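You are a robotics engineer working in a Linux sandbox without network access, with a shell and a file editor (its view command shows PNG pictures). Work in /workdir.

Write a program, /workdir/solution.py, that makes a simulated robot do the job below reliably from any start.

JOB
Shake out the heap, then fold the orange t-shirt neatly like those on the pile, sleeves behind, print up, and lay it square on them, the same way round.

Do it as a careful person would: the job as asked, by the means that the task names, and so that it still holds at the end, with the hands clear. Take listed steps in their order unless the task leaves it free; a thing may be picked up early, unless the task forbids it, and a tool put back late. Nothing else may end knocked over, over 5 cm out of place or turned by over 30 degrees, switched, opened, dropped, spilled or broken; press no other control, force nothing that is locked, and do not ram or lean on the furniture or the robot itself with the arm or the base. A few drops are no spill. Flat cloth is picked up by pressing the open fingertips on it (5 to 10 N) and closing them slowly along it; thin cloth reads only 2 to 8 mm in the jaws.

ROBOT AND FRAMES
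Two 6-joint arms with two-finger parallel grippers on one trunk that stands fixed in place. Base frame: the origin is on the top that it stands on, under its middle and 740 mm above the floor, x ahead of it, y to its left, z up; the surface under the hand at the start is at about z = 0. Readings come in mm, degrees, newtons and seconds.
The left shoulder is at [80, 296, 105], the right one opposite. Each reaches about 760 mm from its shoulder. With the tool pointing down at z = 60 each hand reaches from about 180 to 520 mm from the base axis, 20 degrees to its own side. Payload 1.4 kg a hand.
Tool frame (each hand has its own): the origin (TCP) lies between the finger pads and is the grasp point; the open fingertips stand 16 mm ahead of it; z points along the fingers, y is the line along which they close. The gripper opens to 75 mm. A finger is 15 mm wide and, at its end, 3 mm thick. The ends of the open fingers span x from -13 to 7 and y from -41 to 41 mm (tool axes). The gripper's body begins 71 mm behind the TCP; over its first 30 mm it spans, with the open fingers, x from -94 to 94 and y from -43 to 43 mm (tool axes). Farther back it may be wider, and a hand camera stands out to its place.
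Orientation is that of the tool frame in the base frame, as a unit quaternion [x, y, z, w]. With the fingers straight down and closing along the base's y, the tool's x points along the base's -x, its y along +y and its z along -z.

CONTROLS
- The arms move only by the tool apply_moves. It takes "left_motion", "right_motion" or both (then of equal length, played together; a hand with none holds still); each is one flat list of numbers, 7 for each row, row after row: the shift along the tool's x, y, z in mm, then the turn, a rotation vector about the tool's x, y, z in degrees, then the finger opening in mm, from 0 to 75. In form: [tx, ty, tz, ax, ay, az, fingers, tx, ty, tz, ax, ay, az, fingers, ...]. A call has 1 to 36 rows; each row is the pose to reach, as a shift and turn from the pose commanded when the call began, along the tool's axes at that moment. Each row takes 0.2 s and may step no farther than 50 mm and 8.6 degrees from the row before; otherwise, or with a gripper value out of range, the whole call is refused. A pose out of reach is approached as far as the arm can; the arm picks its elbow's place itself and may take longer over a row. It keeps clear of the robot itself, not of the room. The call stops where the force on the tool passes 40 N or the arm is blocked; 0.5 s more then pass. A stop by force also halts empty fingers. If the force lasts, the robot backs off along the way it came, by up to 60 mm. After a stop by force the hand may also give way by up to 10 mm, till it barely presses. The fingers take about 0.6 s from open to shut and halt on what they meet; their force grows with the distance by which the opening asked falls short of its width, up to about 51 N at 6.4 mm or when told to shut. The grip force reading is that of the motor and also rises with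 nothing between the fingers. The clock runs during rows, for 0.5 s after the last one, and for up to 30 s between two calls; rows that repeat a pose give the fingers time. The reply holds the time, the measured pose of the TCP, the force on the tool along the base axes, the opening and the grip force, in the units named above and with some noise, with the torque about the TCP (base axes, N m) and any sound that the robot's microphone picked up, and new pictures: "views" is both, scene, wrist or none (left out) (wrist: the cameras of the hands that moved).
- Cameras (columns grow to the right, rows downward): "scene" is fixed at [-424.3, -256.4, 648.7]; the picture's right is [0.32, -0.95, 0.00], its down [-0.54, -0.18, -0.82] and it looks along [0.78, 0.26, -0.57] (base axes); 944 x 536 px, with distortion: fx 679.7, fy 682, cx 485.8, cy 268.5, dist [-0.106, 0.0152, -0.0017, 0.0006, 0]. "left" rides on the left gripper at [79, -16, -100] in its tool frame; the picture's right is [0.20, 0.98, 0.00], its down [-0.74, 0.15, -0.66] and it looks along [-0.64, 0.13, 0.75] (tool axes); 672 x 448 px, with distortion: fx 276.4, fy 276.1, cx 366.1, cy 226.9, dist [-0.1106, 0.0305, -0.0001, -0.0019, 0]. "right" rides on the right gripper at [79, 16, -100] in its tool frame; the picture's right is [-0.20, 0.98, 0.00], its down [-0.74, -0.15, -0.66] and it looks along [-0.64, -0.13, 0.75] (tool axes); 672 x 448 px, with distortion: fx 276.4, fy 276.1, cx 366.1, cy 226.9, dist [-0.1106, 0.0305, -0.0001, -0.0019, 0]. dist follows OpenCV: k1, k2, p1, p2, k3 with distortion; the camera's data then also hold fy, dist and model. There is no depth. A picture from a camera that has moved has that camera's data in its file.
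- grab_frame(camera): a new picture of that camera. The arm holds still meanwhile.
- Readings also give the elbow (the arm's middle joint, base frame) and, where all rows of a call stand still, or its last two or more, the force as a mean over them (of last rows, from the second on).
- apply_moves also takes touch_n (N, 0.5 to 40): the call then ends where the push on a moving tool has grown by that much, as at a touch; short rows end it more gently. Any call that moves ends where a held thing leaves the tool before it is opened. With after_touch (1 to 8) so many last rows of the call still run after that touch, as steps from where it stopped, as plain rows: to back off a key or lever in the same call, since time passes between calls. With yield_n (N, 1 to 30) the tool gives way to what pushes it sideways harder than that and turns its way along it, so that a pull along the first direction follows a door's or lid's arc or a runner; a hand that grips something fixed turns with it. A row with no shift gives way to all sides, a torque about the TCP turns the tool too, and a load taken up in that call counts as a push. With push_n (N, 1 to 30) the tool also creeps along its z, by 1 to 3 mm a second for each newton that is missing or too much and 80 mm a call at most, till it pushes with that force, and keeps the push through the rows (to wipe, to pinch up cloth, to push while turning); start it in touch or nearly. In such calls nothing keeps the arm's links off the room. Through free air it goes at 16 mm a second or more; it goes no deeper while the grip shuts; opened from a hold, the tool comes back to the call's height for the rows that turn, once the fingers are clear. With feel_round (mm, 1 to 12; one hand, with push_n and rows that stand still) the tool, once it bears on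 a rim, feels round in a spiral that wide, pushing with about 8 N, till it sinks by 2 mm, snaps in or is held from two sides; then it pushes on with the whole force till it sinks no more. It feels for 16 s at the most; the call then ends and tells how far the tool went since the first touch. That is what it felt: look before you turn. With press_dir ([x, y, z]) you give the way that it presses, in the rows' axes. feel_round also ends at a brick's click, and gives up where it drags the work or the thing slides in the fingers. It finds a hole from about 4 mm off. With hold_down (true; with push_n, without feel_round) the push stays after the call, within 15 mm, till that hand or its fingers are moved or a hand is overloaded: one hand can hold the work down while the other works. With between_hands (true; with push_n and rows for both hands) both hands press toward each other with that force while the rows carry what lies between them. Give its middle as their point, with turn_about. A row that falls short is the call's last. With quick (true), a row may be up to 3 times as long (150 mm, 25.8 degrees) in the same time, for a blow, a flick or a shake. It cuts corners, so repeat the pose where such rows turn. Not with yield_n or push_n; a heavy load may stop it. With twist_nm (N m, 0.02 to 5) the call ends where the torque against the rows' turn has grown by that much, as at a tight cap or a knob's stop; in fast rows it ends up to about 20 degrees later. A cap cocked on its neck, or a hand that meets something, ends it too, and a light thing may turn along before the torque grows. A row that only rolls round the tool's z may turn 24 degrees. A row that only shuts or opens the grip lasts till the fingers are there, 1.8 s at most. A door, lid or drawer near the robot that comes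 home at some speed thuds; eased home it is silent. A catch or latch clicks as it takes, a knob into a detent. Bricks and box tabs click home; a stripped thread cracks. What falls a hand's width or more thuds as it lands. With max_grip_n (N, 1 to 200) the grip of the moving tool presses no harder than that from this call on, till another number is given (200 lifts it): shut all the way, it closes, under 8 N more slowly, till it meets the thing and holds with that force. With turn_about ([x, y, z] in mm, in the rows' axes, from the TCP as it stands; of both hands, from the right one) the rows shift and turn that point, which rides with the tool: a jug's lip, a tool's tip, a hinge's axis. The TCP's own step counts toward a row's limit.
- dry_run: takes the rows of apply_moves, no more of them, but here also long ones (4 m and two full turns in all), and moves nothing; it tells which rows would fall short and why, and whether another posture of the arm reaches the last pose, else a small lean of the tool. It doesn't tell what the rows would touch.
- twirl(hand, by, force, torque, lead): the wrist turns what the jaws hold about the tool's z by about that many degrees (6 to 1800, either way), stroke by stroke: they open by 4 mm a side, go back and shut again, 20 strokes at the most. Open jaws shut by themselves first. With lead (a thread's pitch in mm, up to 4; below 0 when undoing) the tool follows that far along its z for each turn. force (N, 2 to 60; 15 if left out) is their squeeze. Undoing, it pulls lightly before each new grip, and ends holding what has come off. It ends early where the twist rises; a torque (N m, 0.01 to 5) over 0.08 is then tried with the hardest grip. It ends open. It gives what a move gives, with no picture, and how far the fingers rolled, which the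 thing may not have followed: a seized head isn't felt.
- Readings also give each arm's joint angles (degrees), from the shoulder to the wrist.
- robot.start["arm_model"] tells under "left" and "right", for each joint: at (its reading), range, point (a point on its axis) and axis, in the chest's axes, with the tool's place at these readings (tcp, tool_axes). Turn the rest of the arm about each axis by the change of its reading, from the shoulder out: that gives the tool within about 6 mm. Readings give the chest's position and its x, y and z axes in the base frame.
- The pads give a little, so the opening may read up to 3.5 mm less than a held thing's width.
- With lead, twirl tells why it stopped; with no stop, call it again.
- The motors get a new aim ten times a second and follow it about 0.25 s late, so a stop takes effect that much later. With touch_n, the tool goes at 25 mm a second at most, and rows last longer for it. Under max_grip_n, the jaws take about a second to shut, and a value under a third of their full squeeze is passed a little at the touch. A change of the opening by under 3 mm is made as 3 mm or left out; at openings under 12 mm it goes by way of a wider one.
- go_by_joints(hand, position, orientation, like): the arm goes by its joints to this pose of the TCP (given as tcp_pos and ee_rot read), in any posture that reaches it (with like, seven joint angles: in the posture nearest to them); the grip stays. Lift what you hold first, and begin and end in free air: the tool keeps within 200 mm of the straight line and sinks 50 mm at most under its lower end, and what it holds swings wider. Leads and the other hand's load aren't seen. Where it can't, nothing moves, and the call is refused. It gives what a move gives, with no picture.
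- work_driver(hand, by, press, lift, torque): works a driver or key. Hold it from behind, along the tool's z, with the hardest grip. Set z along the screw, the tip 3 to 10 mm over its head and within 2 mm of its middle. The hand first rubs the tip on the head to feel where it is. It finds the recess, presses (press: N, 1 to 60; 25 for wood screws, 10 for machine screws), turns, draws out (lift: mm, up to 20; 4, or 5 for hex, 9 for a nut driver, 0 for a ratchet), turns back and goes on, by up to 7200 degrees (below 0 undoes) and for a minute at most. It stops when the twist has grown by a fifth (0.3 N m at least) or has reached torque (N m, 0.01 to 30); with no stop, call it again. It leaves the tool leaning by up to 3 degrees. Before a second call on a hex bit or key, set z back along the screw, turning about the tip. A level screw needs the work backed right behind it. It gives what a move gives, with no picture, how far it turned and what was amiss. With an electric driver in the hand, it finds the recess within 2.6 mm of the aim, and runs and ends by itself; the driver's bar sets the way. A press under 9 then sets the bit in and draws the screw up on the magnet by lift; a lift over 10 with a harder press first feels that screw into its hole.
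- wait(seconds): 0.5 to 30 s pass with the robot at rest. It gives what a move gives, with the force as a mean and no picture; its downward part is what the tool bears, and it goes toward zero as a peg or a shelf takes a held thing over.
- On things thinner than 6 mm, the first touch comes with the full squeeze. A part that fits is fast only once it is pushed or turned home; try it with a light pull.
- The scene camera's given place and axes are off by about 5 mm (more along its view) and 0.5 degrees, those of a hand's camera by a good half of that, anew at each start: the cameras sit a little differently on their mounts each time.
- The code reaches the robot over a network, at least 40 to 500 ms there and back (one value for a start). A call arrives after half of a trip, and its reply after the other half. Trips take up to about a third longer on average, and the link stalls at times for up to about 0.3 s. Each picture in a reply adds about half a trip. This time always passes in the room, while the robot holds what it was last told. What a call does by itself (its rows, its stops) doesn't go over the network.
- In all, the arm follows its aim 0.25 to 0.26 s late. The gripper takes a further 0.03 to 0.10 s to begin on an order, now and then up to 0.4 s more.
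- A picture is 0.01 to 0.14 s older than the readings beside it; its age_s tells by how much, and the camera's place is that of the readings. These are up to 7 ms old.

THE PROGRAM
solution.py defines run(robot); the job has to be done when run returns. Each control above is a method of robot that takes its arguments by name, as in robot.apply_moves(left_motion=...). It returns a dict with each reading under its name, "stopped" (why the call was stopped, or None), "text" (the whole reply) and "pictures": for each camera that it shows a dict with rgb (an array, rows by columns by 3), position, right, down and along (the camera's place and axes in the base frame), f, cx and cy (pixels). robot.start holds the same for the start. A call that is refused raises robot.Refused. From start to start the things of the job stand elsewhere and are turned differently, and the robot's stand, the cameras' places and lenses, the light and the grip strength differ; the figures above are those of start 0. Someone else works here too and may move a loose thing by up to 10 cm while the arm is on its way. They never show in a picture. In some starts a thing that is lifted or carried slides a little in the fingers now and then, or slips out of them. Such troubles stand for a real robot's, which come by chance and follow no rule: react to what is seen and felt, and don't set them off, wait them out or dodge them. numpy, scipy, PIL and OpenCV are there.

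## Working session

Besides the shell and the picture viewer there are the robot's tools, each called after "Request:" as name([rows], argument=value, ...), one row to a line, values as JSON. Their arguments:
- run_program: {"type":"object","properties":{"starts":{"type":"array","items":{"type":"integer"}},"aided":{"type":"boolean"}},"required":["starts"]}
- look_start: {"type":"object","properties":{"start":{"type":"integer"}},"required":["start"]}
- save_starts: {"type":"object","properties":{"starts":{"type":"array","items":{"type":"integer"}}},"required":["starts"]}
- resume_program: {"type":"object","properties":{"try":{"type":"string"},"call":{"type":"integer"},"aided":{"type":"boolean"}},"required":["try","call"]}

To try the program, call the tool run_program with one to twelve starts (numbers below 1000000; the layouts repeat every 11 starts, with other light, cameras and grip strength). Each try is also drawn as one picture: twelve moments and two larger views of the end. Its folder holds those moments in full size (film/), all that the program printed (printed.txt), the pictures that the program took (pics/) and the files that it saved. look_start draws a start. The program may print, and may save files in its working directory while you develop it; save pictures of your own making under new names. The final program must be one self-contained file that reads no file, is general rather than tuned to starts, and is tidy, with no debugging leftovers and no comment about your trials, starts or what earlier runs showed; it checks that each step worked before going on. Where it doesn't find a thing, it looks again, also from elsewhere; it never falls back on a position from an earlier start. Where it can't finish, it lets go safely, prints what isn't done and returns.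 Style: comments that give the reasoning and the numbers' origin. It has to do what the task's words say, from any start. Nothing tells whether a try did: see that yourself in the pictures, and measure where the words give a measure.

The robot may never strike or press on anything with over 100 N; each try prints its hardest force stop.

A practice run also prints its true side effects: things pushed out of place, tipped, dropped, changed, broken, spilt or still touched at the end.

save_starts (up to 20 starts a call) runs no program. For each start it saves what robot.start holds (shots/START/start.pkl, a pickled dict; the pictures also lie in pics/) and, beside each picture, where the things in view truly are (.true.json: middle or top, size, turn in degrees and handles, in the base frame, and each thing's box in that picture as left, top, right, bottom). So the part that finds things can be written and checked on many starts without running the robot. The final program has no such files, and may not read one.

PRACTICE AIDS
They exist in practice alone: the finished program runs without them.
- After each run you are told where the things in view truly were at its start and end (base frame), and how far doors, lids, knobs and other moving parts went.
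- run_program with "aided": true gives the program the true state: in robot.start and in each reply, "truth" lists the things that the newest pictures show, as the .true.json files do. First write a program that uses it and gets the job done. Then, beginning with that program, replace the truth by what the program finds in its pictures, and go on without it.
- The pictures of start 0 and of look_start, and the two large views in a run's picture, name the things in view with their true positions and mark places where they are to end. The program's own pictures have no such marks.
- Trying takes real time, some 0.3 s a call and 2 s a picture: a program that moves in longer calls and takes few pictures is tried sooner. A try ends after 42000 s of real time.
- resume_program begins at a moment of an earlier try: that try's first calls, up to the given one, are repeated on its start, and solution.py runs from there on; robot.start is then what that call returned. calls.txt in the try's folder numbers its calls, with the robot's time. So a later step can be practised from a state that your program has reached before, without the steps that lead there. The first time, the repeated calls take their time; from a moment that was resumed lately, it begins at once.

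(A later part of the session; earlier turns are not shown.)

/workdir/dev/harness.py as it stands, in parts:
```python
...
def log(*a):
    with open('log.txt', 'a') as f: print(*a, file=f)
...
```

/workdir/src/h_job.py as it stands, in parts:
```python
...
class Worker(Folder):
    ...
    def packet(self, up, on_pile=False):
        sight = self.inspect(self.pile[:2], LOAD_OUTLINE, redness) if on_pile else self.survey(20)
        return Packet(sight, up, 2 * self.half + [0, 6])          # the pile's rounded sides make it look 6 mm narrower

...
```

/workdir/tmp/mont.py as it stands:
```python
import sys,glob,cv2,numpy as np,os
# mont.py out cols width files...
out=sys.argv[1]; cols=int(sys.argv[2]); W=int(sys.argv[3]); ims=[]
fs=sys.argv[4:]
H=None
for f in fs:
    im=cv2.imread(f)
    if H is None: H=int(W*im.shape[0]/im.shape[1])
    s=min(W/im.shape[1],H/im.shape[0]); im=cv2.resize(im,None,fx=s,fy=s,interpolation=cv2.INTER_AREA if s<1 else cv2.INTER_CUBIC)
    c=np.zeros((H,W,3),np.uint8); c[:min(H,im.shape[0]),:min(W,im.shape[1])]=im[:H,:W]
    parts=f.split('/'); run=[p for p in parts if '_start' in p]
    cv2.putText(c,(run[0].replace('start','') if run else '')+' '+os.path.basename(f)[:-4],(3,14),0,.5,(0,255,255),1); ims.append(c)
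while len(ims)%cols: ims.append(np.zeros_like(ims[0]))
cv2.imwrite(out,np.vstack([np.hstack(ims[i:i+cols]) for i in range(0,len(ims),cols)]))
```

```bash
cd /workdir/runs; cat > /workdir/dev/dig.sh <<'E'
#!/bin/bash
for d in "$@"; do echo "== $d: $(grep -E '^#[0-9]+ .*wall=' $d/log.txt | tail -1 | grep -oE 't=[0-9.]+ wall=[0-9]+')"
grep -E "^(strip|packet|REDO|TROUBLE|MISS|STACK|SLID|span|PILE)|  view|flat:" $d/log.txt | sed -E 's/^  view ([0-9]+) ([a-z0-9]+) .*/\1\2/; s/^span ([0-9]+).*/(\1)/; s/^strip half ([0-9]+).*/[h\1]/; s/^  flat: yoke ([-0-9.]+) print ([0-9]+) up (.).*/{\1 \2 \3}/; s/^(TROUBLE|REDO).*Trouble: /\1:/; s/^packet.*/P/; s/^SLID.*/SLID/' | tr '\n' ' '; echo; done
E
chmod +x /workdir/dev/dig.sh; /workdir/dev/dig.sh 035_*
```

```text
== 035_start60: t=550.0 wall=5635
1pile 2take 3take 4spread (410) 5spread (331) 6hem (245) {-0.8 3580 T} 7side96 (311) [h92] 8strip 9fold1 [h94] 10strip 11half P 12packet P 13packet 14pile 15pile 16pile SLID P 17packet P 18packet STACK load [-6.2 -6.5  6. ] edges [[ 5.9 14.9] 19pile 20pile SLID P 21packet 
== 035_start61: t=618.4 wall=9638
1pile 2take 3spread (432) 4spread (430) 5hem (261) 6hem (246) {-0.3 0 F} 7side128 (281) {-1.4 3680 T} 8side96 (309) [h79] 9strip 10fold1 [h79] 11strip 12half P 13packet REDO:the folded shirt is not square, or not as large as those on the pile 14take 15take 16spread (315) 17spread (346) 18take 19spread (387) 20spread MISSED 21spread (220) 
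== 035_start62: t=609.2 wall=9359
1pile 2take 3take 4spread (402) 5take 6take 7spread (431) 8spread (289) 9spread (291) 10spread (210) {-0.7 2216 T} 11side128 (229) 12spread (219) 13spread (225) 14spread (224) {-1.2 2664 T} 15take 16take 
== 035_start63: t=754.3 wall=9191
1pile 2take 3spread (407) 4spread (125) 5spread (371) 6spread (192) 7hem (210) 8hem (268) 9spread (235) 10spread (379) 11hem (266) {-0.3 0 F} 12side128 (316) {-1.2 3836 T} 13side95 (347) [h77] 14strip 15fold1 [h82] 16strip 17half P 18packet P 19packet 20pile 21pile 22pile SLID REDO:the pile could not be slid to its place 23take 24take 
== 035_start64: t=541.1 wall=6212
1pile 2take 3spread (425) 4spread (432) 5hem (255) {-2.1 0 F} 6side128 (319) {-1.8 3704 T} 7side95 (346) [h90] 8strip 9fold1 [h92] 10strip 11half P 12packet P 13packet 14pile 15pile 16pile SLID P 17packet P 18packet STACK load [ 7.5 10.7  5. ] edges [[-8.6 -7.5] 19pile 20pile SLID P 21packet 
== 035_start65: t=676.1 wall=9002
1pile 2take 3take 4spread (395) 5spread (228) 6spread (228) 7spread (220) 8hem (268) 9hem (229) 10spread (303) {-1.3 0 F} 11hem (143) 12take 13take 14spread (427) 15spread (328) 16hem (247) {-1.7 3948 T} 17side96 (321) [h98] 18strip REDO:the near sleeve is tucked under {-1.3 0 F} 19side128 (323) 
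== 035_start66: t=542.9 wall=7039
1pile 2take 3take 4take 5spread (382) 6hem (266) {-1.6 0 F} 7side128 (296) {-0.6 3720 T} 8side96 (346) [h90] 9strip 10fold1 [h93] 11strip 12half P 13packet P 14packet 15pile 16pile SLID P 17packet P 18packet STACK load [ 4.8 -1.3  6. ] edges [[-6.7 16.3] 19pile SLID P 20packet 
== 035_start67: t=714.1 wall=9236
1pile 2take 3pile 4pile 5pile SLID 6take 7take 8take 9take 10spread (423) 11spread (221) TROUBLE:a move was cut short: stopped in row 10 (right hand): the arm was blocked (forearm on the robot's body); the commanded pose is now the measured one 12take 13spread (409) 14spread (254) 15hem (214) 16spread (233) 17hem (227) 18hem (209) 19spread (242) 20hem (272) 21spread (238) 
== 035_start68: t=511.0 wall=5462
1pile 2take 3take 4spread (430) {-2.0 0 F} 5side128 (318) {-1.5 3776 T} 6side95 (341) [h84] 7strip 8fold1 [h86] 9strip 10half P 11packet P 12packet 13pile 14pile 15pile SLID P 16packet P 17packet STACK load [0.4 8.3 7. ] edges [[-5.9 -0.6] 18pile 19pile 20pile SLID P 21packet 
== 035_start69: t=1000.6 wall=10931
1pile 2take 3spread (376) 4take 5spread (427) 6spread (243) 7hem (275) {-0.3 3660 T} 8spread (375) 9hem (270) {-0.0 0 F} 10side128 (258) {-1.1 1156 T} 11side96 (324) [h85] 12strip 13fold1 [h84] 14strip 15half MISSED [h80] 16strip 17half P 18packet REDO:the folded shirt is not square, or not as large as those on the pile 19take 20take 21spread (425) 22hem (241) {-1.6 4036 T} 23side96 (335) [h92] 24strip 25fold1 [h84] 26strip 27half P 28packet P 29packet 30pile 31pile 32pile 33pile 34pile SLID P 35packet REDO:a move was cut short: stopped in row 4 (left hand): the force on the tool passed its limit at 40 N (the readings are from after the stop); the commanded pose is now the measured one 36take 37pile 38pile SLID 
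== 035_start70: t=677.7 wall=9161
1pile 2take 3take 4spread (432) 5spread (432) 6hem (250) {-2.6 0 F} 7side128 MISSED {-2.2 0 F} 8side128 MISSED {-2.3 0 F} 9side128 (314) {-2.0 3844 T} 10side96 (344) [h88] 11strip REDO:one of the hem's corners is not where it should be {-1.6 0 F} 12side128 (327) 13hem MISSED 14hem (242) 15hem (223) 16spread (231) 17hem (268) 18spread (251) 19spread (239) 20spread (180) 21hem (184) 22hem (212) 
== 035_start71: t=663.5 wall=7071
1pile 2take 3spread (428) 4spread (267) 5spread (384) 6hem (267) {-1.0 3388 T} 7side96 (320) [h97] 8strip 9fold1 [h97] 10strip 11half P 12packet P 13packet 14pile 15pile 16pile SLID P 17packet P 18packet STACK load [2.6 0.4 7. ] edges [[-6.2  8.7] 19pile 20pile 21pile 22pile 23pile SLID P 24packet 
```

```bash
cd /workdir/runs; python3 ../tmp/mont.py /workdir/tmp/m1.jpg 5 360 035_start60/v18_packet.jpg 035_start64/v18_packet.jpg 035_start66/v18_packet.jpg 035_start68/v17_packet.jpg 035_start71/v18_packet.jpg 035_start60/v21_packet.jpg 035_start64/v21_packet.jpg 035_start66/v20_packet.jpg 035_start68/v21_packet.jpg 035_start71/v24_packet.jpg; for s in 60 64 66 68 71; do echo == $s; grep -E -A2 "^(packet|STACK|SLID)" 035_start$s/log.txt | grep -vE "^#|view|^--" | cut -c1-220; done
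```

```text
== 60
packet [322.  133.2] 86 [182.2 177.5] 0.94 [('orange', [314.0, 128.0], 0)]
  print 4072.0 [ -5.6 -14. ] extent [-90.9 -90.8] [95.8 89.8] like [195.3 178.6]
packet [230.8 100.8] 29 [181.2 177.2] 0.95 [('orange', [224.0, 103.0], 0)]
  print 3504.0 [-17.8  -9.8] extent [-91.6 -89.7] [95.3 89.1] like [195.3 178.6]
SLID [ 280.6 -206.6    5. ] goal [ 278. -200.    0.]
packet [230.4 101.1] 29 [182.  178.6] 0.95 [('orange', [224.0, 103.0], 0), ('blue', [277.0, -203.0], 5.0), ('grey', [280.0, -206.0], 4.0)]
  print 3560.0 [-17.7  -9.6] extent [-92.1 -90.4] [95.5 90.1] like [192.4 178.2]
packet [ 274.4 -213.1] 11 [182.7 184.6] 0.94 [('orange', [270.0, -206.0], 0), ('blue', [277.0, -203.0], 5.0), ('grey', [280.0, -206.0], 4.0)]
  print 3656.0 [-8.6 -7.6] extent [-96.6 -97.4] [100.5  94.5] like [192.4 178.2]
STACK load [-6.2 -6.5  6. ] edges [[ 5.9 14.9]
 [-8.6  3.6]]
  push plan [270.  115.  -28.6] [270.  175.   22.7] 5.1 2
SLID [ 215.9 -482.9   -5. ] goal [ 220.4 -487.4    2. ]
packet [ 209.7 -489. ] 2 [179.6 182.2] 0.95 [('orange', [208.0, -479.0], 0), ('blue', [216.0, -477.0], -4.0), ('grey', [217.0, -482.0], -5.0)]
  print 4124.0 [-8.4 -9.6] extent [-90.5 -90.4] [96.8 92.7] like [192.4 178.2]
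== 64
packet [305.9 144.9] 96 [177.  164.7] 0.93 [('orange', [305.0, 142.0], 0), ('blue', [219.0, -471.0], -5.0)]
  print 3916.0 [ 2.1 -7.5] extent [-88.3 -82. ] [93.6 82.2] like [194.8 177.3]
packet [219.4 107.6] 42 [176.9 168.1] 0.95 [('orange', [215.0, 105.0], 0), ('blue', [219.0, -471.0], -5.0)]
  print 3696.0 [-9.  -1.4] extent [-89.5 -84.4] [91.8 88.5] like [194.8 177.3]
SLID [ 271.2 -201.6   -0.2] goal [ 278. -200.    0.]
packet [219.2 107.7] 42 [177.  168.4] 0.94 [('orange', [215.0, 105.0], 0), ('blue', [269.0, -202.0], 0.0), ('grey', [274.0, -207.0], -3.0)]
  print 3752.0 [-9.4 -1.1] extent [-89.4 -84.6] [91.8 88.5] like [192.3 176.4]
packet [ 278.7 -191. ] 5 [187.9 168.2] 0.92 [('orange', [271.0, -190.0], 0), ('blue', [269.0, -202.0], 0.0), ('grey', [274.0, -207.0], -3.0)]
  print 3584.0 [-11.2   2.5] extent [-94.  -85.3] [101.4  85.5] like [192.3 176.4]
STACK load [ 7.5 10.7  5. ] edges [[-8.6 -7.5]
 [ 7.9  7.5]]
  push plan [270.  100.  -16.6] [270.  175.   11.3] 4.2 2
SLID [ 215.4 -468.4   -7.5] goal [ 220.4 -467.5   -5. ]
packet [ 223.5 -456.9] -1 [186.9 167.8] 0.91 [('orange', [218.0, -457.0], 0), ('blue', [215.0, -469.0], -6.0), ('grey', [219.0, -474.0], -8.0)]
  print 3648.0 [-9.7  0.2] extent [-93.4 -86. ] [98.5 92.2] like [192.3 176.4]
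== 66
packet [300.2 156.2] 75 [193.5 188.8] 0.92 [('orange', [289.0, 150.0], 0)]
  print 3660.0 [-9.4 -3.3] extent [-96.7 -94.3] [102.6  94.5] like [197.4 179.8]
packet [228.9 106.5] 36 [190.6 187.9] 0.94 [('orange', [219.0, 110.0], 0)]
  print 3476.0 [-16.2  -2.6] extent [-96.3 -94.9] [99.4 95.4] like [197.4 179.8]
SLID [ 282.  -195.3   -7.7] goal [ 278. -200.    0.]
packet [227.6 106.9] 36 [191.1 190.4] 0.94 [('orange', [219.0, 110.0], 0), ('blue', [279.0, -189.0], -7.0), ('grey', [282.0, -195.0], -9.0)]
  print 3428.0 [-15.9  -1.4] extent [-96.2 -96. ] [99.5 97.5] like [193.5 178.7]
packet [ 286.9 -196.6] -2 [184.5 191.4] 0.93 [('orange', [277.0, -187.0], 0), ('blue', [279.0, -189.0], -7.0), ('grey', [282.0, -195.0], -9.0)]
  print 3420.0 [-8.2 -6.6] extent [-93.3 -97.9] [96.8 96.9] like [193.5 178.7]
STACK load [ 4.8 -1.3  6. ] edges [[-6.7 16.3]
 [ 3.5 13.6]]
  push plan [270.  340.  -22.7] 3.7 1
SLID [ 161.2 -511.8  -31.3] goal [ 175.8 -518.2  -23. ]
packet [ 165.8 -513.2] -26 [182.  190.8] 0.93 [('orange', [166.0, -499.0], 0), ('blue', [167.0, -501.0], -31.0), ('grey', [163.0, -506.0], -33.0)]
  print 3464.0 [-8.  -8.1] extent [-91.7 -99.1] [95.7 97.1] like [193.5 178.7]
== 68
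packet [305.8 156.9] 83 [192.6 169.1] 0.94 [('orange', [301.0, 146.0], 0)]
  print 4056.0 [-5.4 -5.5] extent [-96.3 -84. ] [102.   85.2] like [193.2 177.8]
packet [224.5 106.3] 36 [188.7 170.9] 0.94 [('orange', [217.0, 102.0], 0)]
  print 3620.0 [-11.7  -4.8] extent [-94.4 -85.5] [101.2  86.5] like [193.2 177.8]
SLID [ 268.7 -209.2    5.7] goal [ 278. -200.    0.]
packet [222.5 107.1] 36 [188.7 173.1] 0.94 [('orange', [217.0, 102.0], 0), ('blue', [267.0, -211.0], 6.0), ('grey', [269.0, -212.0], 4.0)]
  print 3612.0 [-11.9  -6. ] extent [-95.1 -86.3] [100.8  86.8] like [191.8 177.3]
packet [ 269.1 -200.9] 13 [184. 172.] 0.94 [('orange', [265.0, -203.0], 0), ('blue', [267.0, -211.0], 6.0), ('grey', [269.0, -212.0], 4.0)]
  print 3544.0 [-2.  -0.5] extent [-92.1 -88. ] [96.8 85.6] like [191.8 177.3]
STACK load [0.4 8.3 7. ] edges [[-5.9 -0.6]
 [ 2.1 10.5]]
  push plan [270.  130.  -32.4] [270.  190.   22.7] [180.   55.   13.7] 7.3 12
SLID [ 130.  -509.    11.4] goal [ 137.1 -520.9   14. ]
packet [ 132.1 -500.4] 18 [181.7 173.4] 0.94 [('orange', [127.0, -504.0], 0), ('blue', [130.0, -511.0], 12.0), ('grey', [131.0, -512.0], 11.0)]
  print 3744.0 [-4.2 -2.7] extent [-91.3 -89.3] [95.8 87.9] like [191.8 177.3]
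== 71
packet [304.3 158.8] 79 [189.9 172.4] 0.92 [('orange', [298.0, 149.0], 0)]
  print 3396.0 [-12.5   2.5] extent [-95.1 -90.1] [105.3  87.1] like [196.7 179.3]
packet [221.4 111. ] 38 [190.1 179.2] 0.94 [('orange', [215.0, 107.0], 0)]
  print 3732.0 [-20.    2.3] extent [-96.8 -89.5] [101.2  89.9] like [196.7 179.3]
SLID [ 275.6 -205.8    7. ] goal [ 278. -200.    0.]
packet [221.  111.2] 38 [190.  180.6] 0.94 [('orange', [215.0, 107.0], 0), ('blue', [272.0, -204.0], 7.0), ('grey', [275.0, -205.0], 5.0)]
  print 3780.0 [-20.3   2.7] extent [-96.6 -89.9] [101.4  90.8] like [193.9 179.4]
packet [ 278.3 -205.4] 14 [185.4 184.7] 0.93 [('orange', [270.0, -201.0], 0), ('blue', [272.0, -204.0], 7.0), ('grey', [275.0, -205.0], 5.0)]
  print 3684.0 [-13.2   5.9] extent [-93.1 -94.4] [103.3  92.9] like [193.9 179.4]
STACK load [2.6 0.4 7. ] edges [[-6.2  8.7]
 [ 0.6  8.7]]
  push plan [ 90.   85.  -21.2] [270.  370.   11.3] 5.3 2
SLID [ 219.5 -480.9    0.5] goal [ 220.6 -488.2    3. ]
packet [ 221.5 -480.3] 8 [183.8 183.8] 0.93 [('orange', [216.0, -473.0], 0), ('blue', [218.0, -475.0], 3.0), ('grey', [220.0, -480.0], 1.0)]
  print 3864.0 [-11.8   3.2] extent [-93.1 -94.2] [99.8 92.2] like [193.9 179.4]
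```

View /workdir/tmp/m1.jpg

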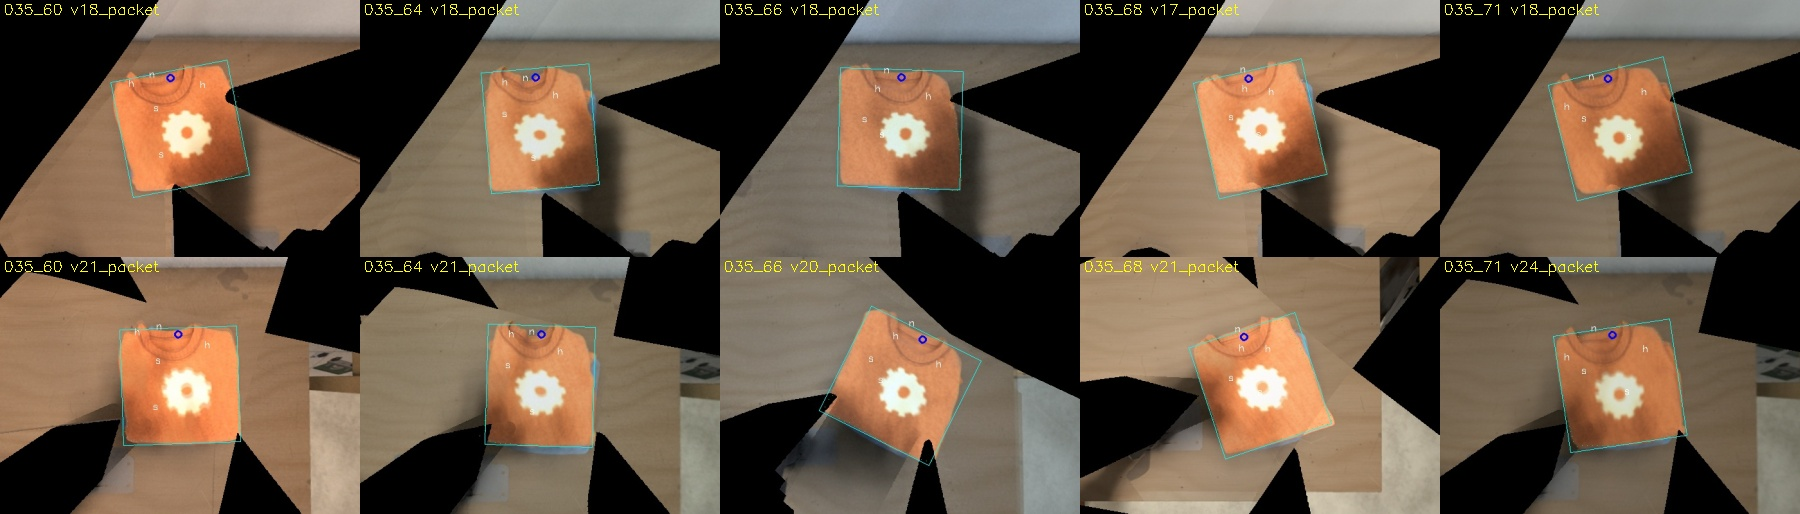

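View /workdir/runs/035_start60/film.png

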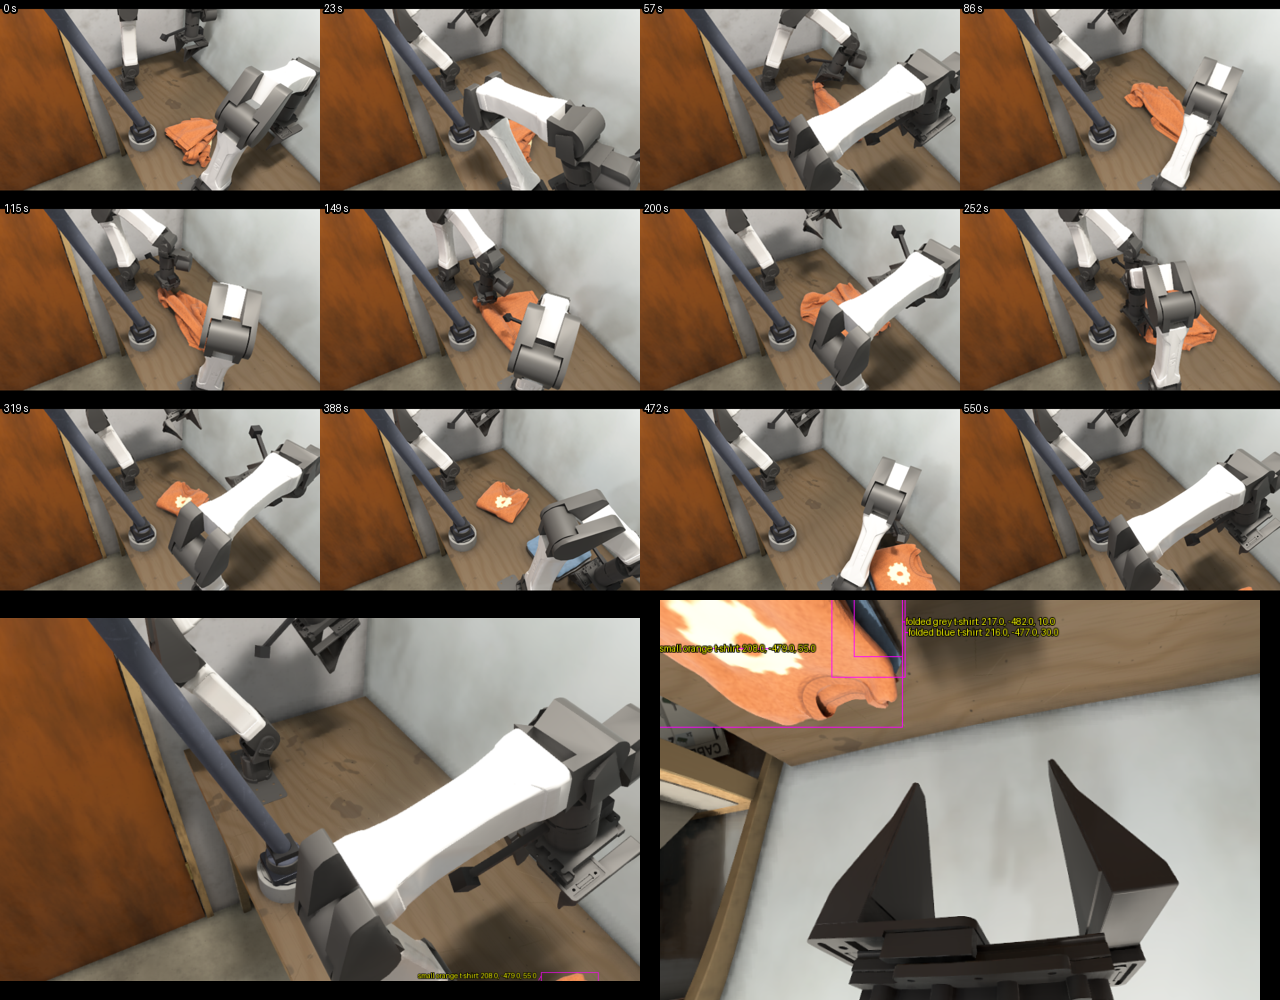

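```bash
cd /workdir/runs; f(){ s=$1; shift; for v in $@; do ls 035_start$s/v$(printf %02d $v)_*.jpg; done; }; python3 ../tmp/mont.py /workdir/tmp/m1.jpg 4 470 $(f 61 8 10 12 13) $(f 69 11 13 17 18) $(f 65 16 17 18 19) $(f 70 7 9 10 11); for s in 61 65 69 70; do echo == $s; grep -E "^(strip|cost|travel|packet|  print)" 035_start$s/log.txt | cut -c1-170; done
```

```text
== 61
cost 55.850213219639166
cost 5.453228389513764e-08
strip half 79 length 363 misfit 3.3 head -89 out 2 print 0 [191. 231. 260. 229. 243. 219.] [ 405.7 -182.7]
cost 29.097199591430137 sleeve tip 262.4535099770806 width 158.92519827978924
travel {'left': np.float64(117.96200812438997), 'right': np.float64(154.81562305948677)}
strip half 79 length 361 misfit 3.2 head -89 out 4 print 0 [154. 157. 158. 161. 162. 161.] [ 410.5 -181.5]
packet [307.8 144.3] 73 [165.6 176.6] 0.94 [('orange', [291.0, 141.0], 0)]
  print 3288.0 [-24.5 -16.2] extent [-82.7 -93. ] [85.9 88.8] like [193.9 178.3]
== 65
cost 35.65692957854469
strip half 98 length 378 misfit 2.3 head -91 out 3 print 0 [252. 261. 259. 239. 275. 235.] [ 390.3 -194.1]
cost 3.779321282785336
== 69
cost 68.41463437546938
cost 2.106644648696257
strip half 85 length 371 misfit 3.4 head -87 out 3 print 0 [193. 238. 283. 215. 225. 229.] [ 423.8 -183.4]
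cost 5.217641041830692 sleeve tip 284.16959467934345 width 167.44419264922777
travel {'left': np.float64(85.99870399271396), 'right': np.float64(179.7712674078449)}
strip half 84 length 371 misfit 3.6 head -86 out 4 print 0 [157. 164. 168. 168. 180. 172.] [ 424.6 -181.2]
strip half 80 length 359 misfit 4.8 head -86 out 6 print 0 [159. 171. 176. 183. 188. 177.] [ 426.2 -172.8]
packet [311.4 133.4] 82 [166.  193.1] 0.93 [('orange', [305.0, 128.0], 0)]
  print 2244.0 [ -7.7 -23.1] extent [ -83.2 -101. ] [89.7 99.2] like [194.3 179.4]
cost 48.46121279437065
strip half 92 length 389 misfit 3.1 head -90 out 1 print 0 [232. 266. 289. 228. 230. 231.] [ 399.3 -206.8]
cost 1.0641128742401436 sleeve tip 282.45450722911653 width 167.44419264922777
travel {'left': np.float64(87.9897510497085), 'right': np.float64(177.12789585801124)}
strip half 84 length 385 misfit 2.7 head -91 out 2 print 0 [159. 160. 158. 161. 163. 162.] [ 394.4 -203.6]
packet [303.6 137.2] 74 [173.  173.1] 0.93 [('orange', [296.0, 135.0], 0)]
  print 3912.0 [-12.   2.] extent [-86.7 -87.7] [92.4 87.2] like [194.3 179.4]
packet [219.1 103.6] 33 [178.7 176.5] 0.95 [('orange', [210.0, 103.0], 0)]
  print 3816.0 [-24.2   1. ] extent [-90.5 -88. ] [90.7 88.8] like [194.3 179.4]
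packet [217.3 103.8] 33 [180.6 177.7] 0.95 [('orange', [210.0, 103.0], 0), ('blue', [266.0, -200.0], 7.0), ('grey', [264.0, -201.0], 6.0)]
  print 3916.0 [-24.6   0.7] extent [-91.3 -88.8] [92.7 89.9] like [193.7 178.2]
== 70
cost 58.73179147978782
cost 60.27352660376158
cost 76.44636840976048
cost 3.729412483492317e-13
strip half 88 length 378 misfit 2.3 head -88 out 3 print 0 [231. 272. 267. 231. 248. 265.] [ 398.8 -196.2]
cost 2.5981844221899184
```

View /workdir/tmp/m1.jpg

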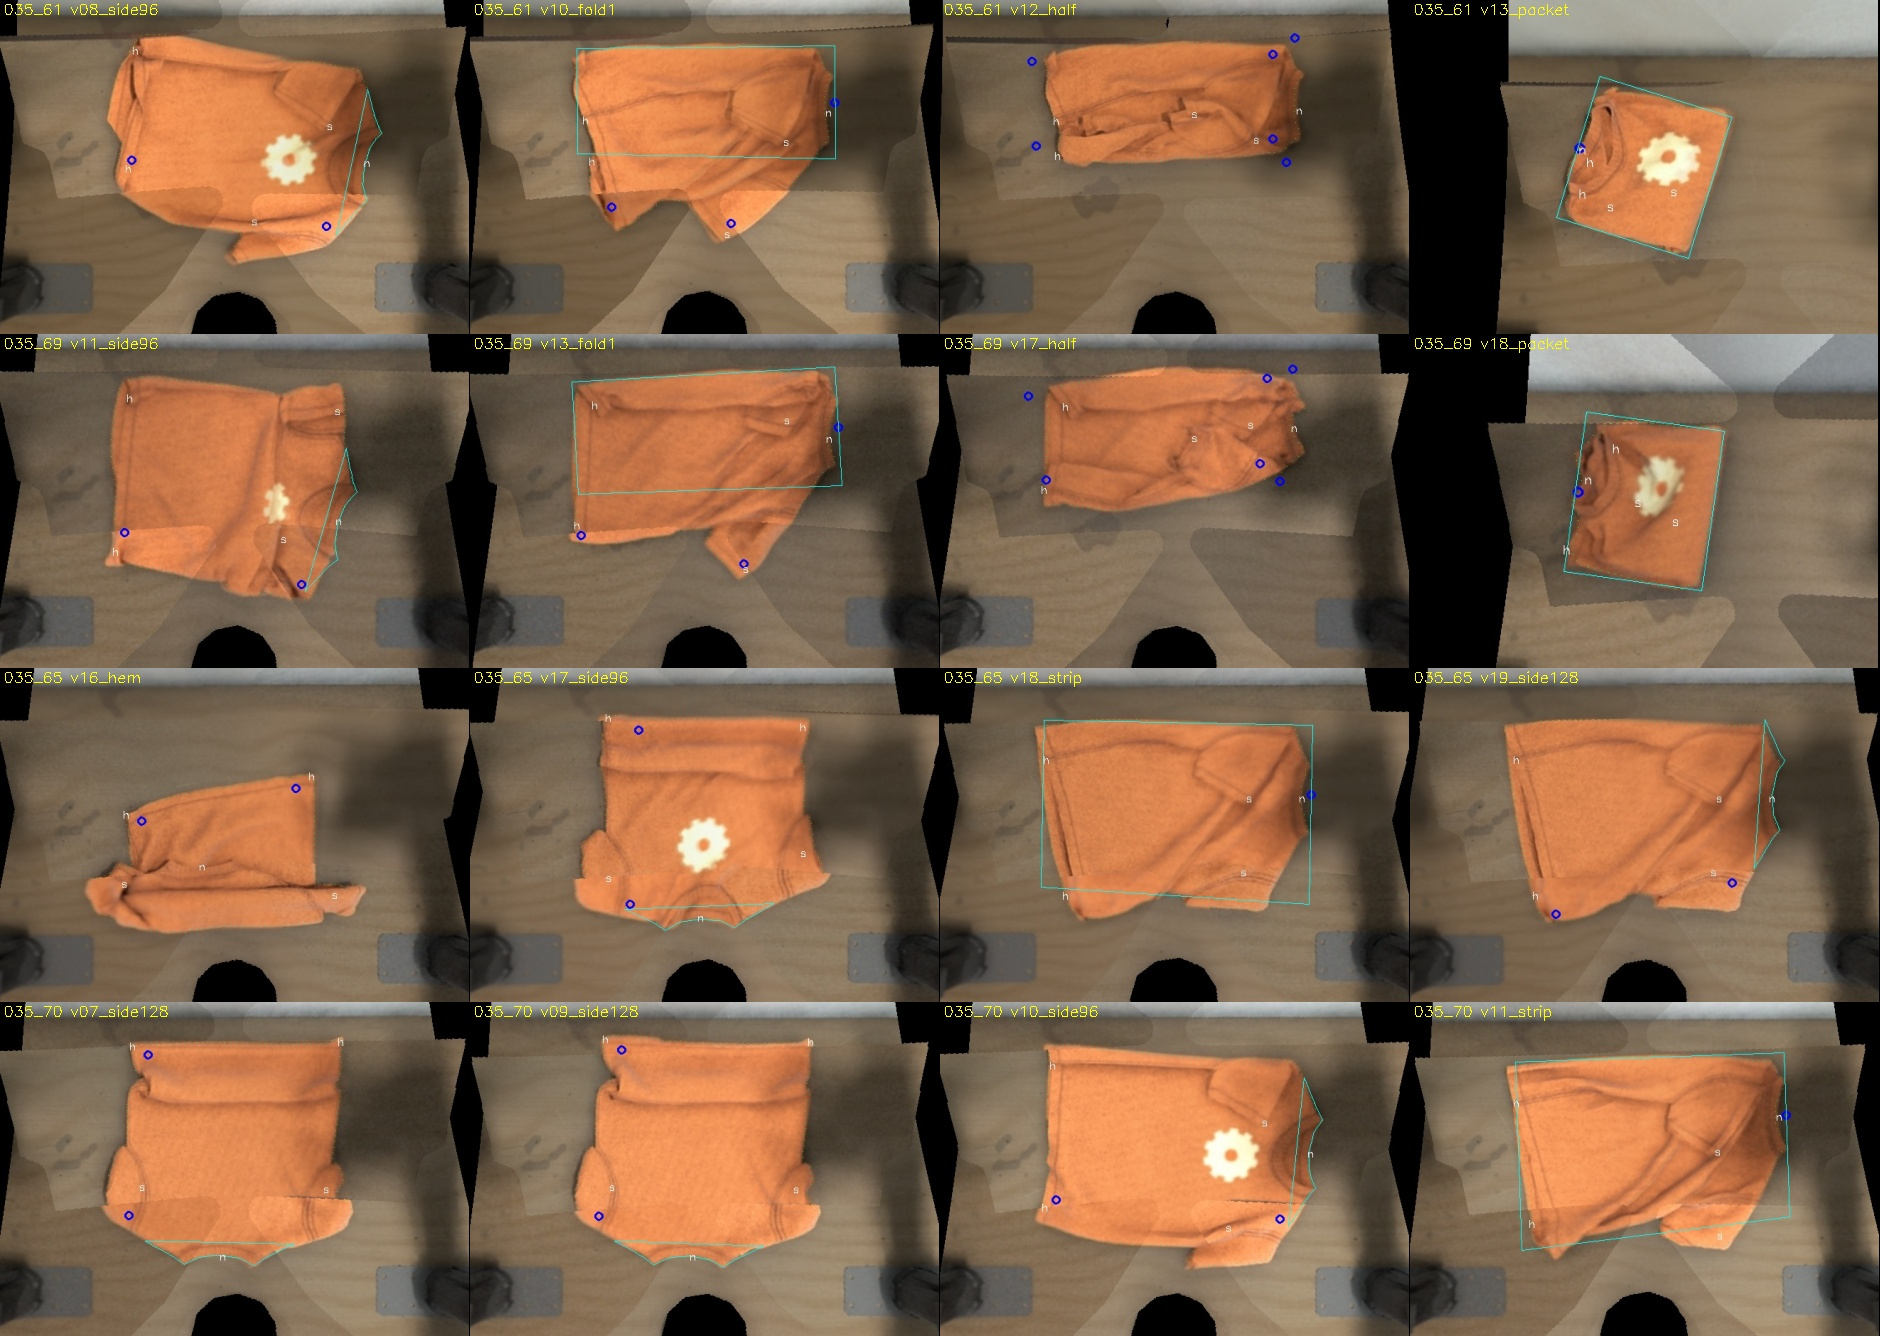

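```bash
cd /workdir/runs; f(){ s=$1; shift; for v in $@; do ls 035_start$s/v$(printf %02d $v)_*.jpg; done; }; python3 ../tmp/mont.py /workdir/tmp/m1.jpg 4 470 $(f 60 7 9 11 12) $(f 64 7 9 11 12) $(f 66 8 10 12 13) $(f 68 6 8 10 11);  python3 ../tmp/mont.py /workdir/tmp/m2.jpg 4 470 $(f 71 7 9 11 12) $(f 63 13 15 17 18) $(f 69 23 25 27 28); for s in 60 64 66 68 71 63; do echo == $s; grep -E "^(strip|cost.*sleeve|travel)" 035_start$s/log.txt | cut -c1-170; grep -m1 -A1 ^packet 035_start$s/log.txt | cut -c1-60;  done
```

```text
== 60
strip half 92 length 375 misfit 2.1 head -92 out 2 print 0 [217. 253. 285. 229. 234. 226.] [ 398.9 -199. ]
cost 0.05978570437318572 sleeve tip 285.1581770517482 width 166.55460982143978
travel {'left': np.float64(83.99980962078172), 'right': np.float64(183.5481059924059)}
strip half 94 length 372 misfit 2.2 head -91 out 2 print 0 [166. 160. 159. 162. 164. 163.] [ 398. -195.]
packet [322.  133.2] 86 [182.2 177.5] 0.94 [('orange', [314.
  view 12 packet call 123 area 30280 unseen 0
== 64
strip half 90 length 390 misfit 2.2 head -91 out 1 print 0 [223. 266. 290. 225. 222. 219.] [ 389.1 -195.1]
cost 11.057545599844783 sleeve tip 281.01553520169307 width 165.29526186573037
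travel {'left': np.float64(73.99982527923282), 'right': np.float64(179.83399931766417)}
strip half 92 length 387 misfit 2.5 head -90 out 1 print 0 [150. 154. 155. 157. 157. 155.] [ 385.4 -188.1]
packet [305.9 144.9] 96 [177.  164.7] 0.93 [('orange', [305.
  view 12 packet call 126 area 27072 unseen 0
== 66
strip half 90 length 387 misfit 2.5 head -90 out 1 print 0 [225. 277. 285. 229. 237. 233.] [ 396.9 -192.9]
cost 18.570423486153047 sleeve tip 286.92491623557976 width 167.77328051080025
travel {'left': np.float64(96.8441362495874), 'right': np.float64(184.45140305688892)}
strip half 93 length 381 misfit 2.7 head -89 out 3 print 0 [169. 166. 166. 167. 170. 169.] [ 399.1 -187. ]
packet [300.2 156.2] 75 [193.5 188.8] 0.92 [('orange', [289.
  view 13 packet call 130 area 33636 unseen 0
== 68
strip half 84 length 389 misfit 2.0 head -91 out 0 print 0 [219. 270. 287. 223. 226. 224.] [ 392.6 -195.1]
cost 8.750789509500661 sleeve tip 287.714706678535 width 165.81640377261354
travel {'left': np.float64(80.0001127756833), 'right': np.float64(190.77386758049596)}
strip half 86 length 382 misfit 2.1 head -90 out 1 print 0 [164. 162. 158. 157. 153. 153.] [ 389.7 -187.3]
packet [305.8 156.9] 83 [192.6 169.1] 0.94 [('orange', [301.
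  view 11 packet call 104 area 30548 unseen 0
== 71
strip half 97 length 381 misfit 1.7 head -89 out 1 print 0 [236. 292. 304. 232. 232. 219.] [ 405.5 -188.3]
cost 7.362104360881225 sleeve tip 307.0577090021491 width 167.33763923075782
travel {'left': np.float64(78.00010210185599), 'right': np.float64(225.44381899677637)}
strip half 97 length 374 misfit 1.8 head -89 out 3 print 0 [164. 163. 161. 161. 162. 166.] [ 400.8 -183.3]
packet [304.3 158.8] 79 [189.9 172.4] 0.92 [('orange', [298.
  view 12 packet call 129 area 30124 unseen 0
== 63
strip half 77 length 381 misfit 2.0 head -92 out 2 print 0 [223. 261. 276. 215. 222. 215.] [ 390.7 -188.6]
cost 0.4158837747782077 sleeve tip 272.3585490206014 width 155.39065562895388
travel {'left': np.float64(81.99123126722128), 'right': np.float64(180.6853099535956)}
strip half 82 length 378 misfit 2.0 head -91 out 2 print 0 [150. 155. 156. 157. 158. 152.] [ 392.6 -187.2]
packet [315.6 162.4] 75 [188.6 172.8] 0.94 [('orange', [307.
  view 18 packet call 206 area 30616 unseen 0
```

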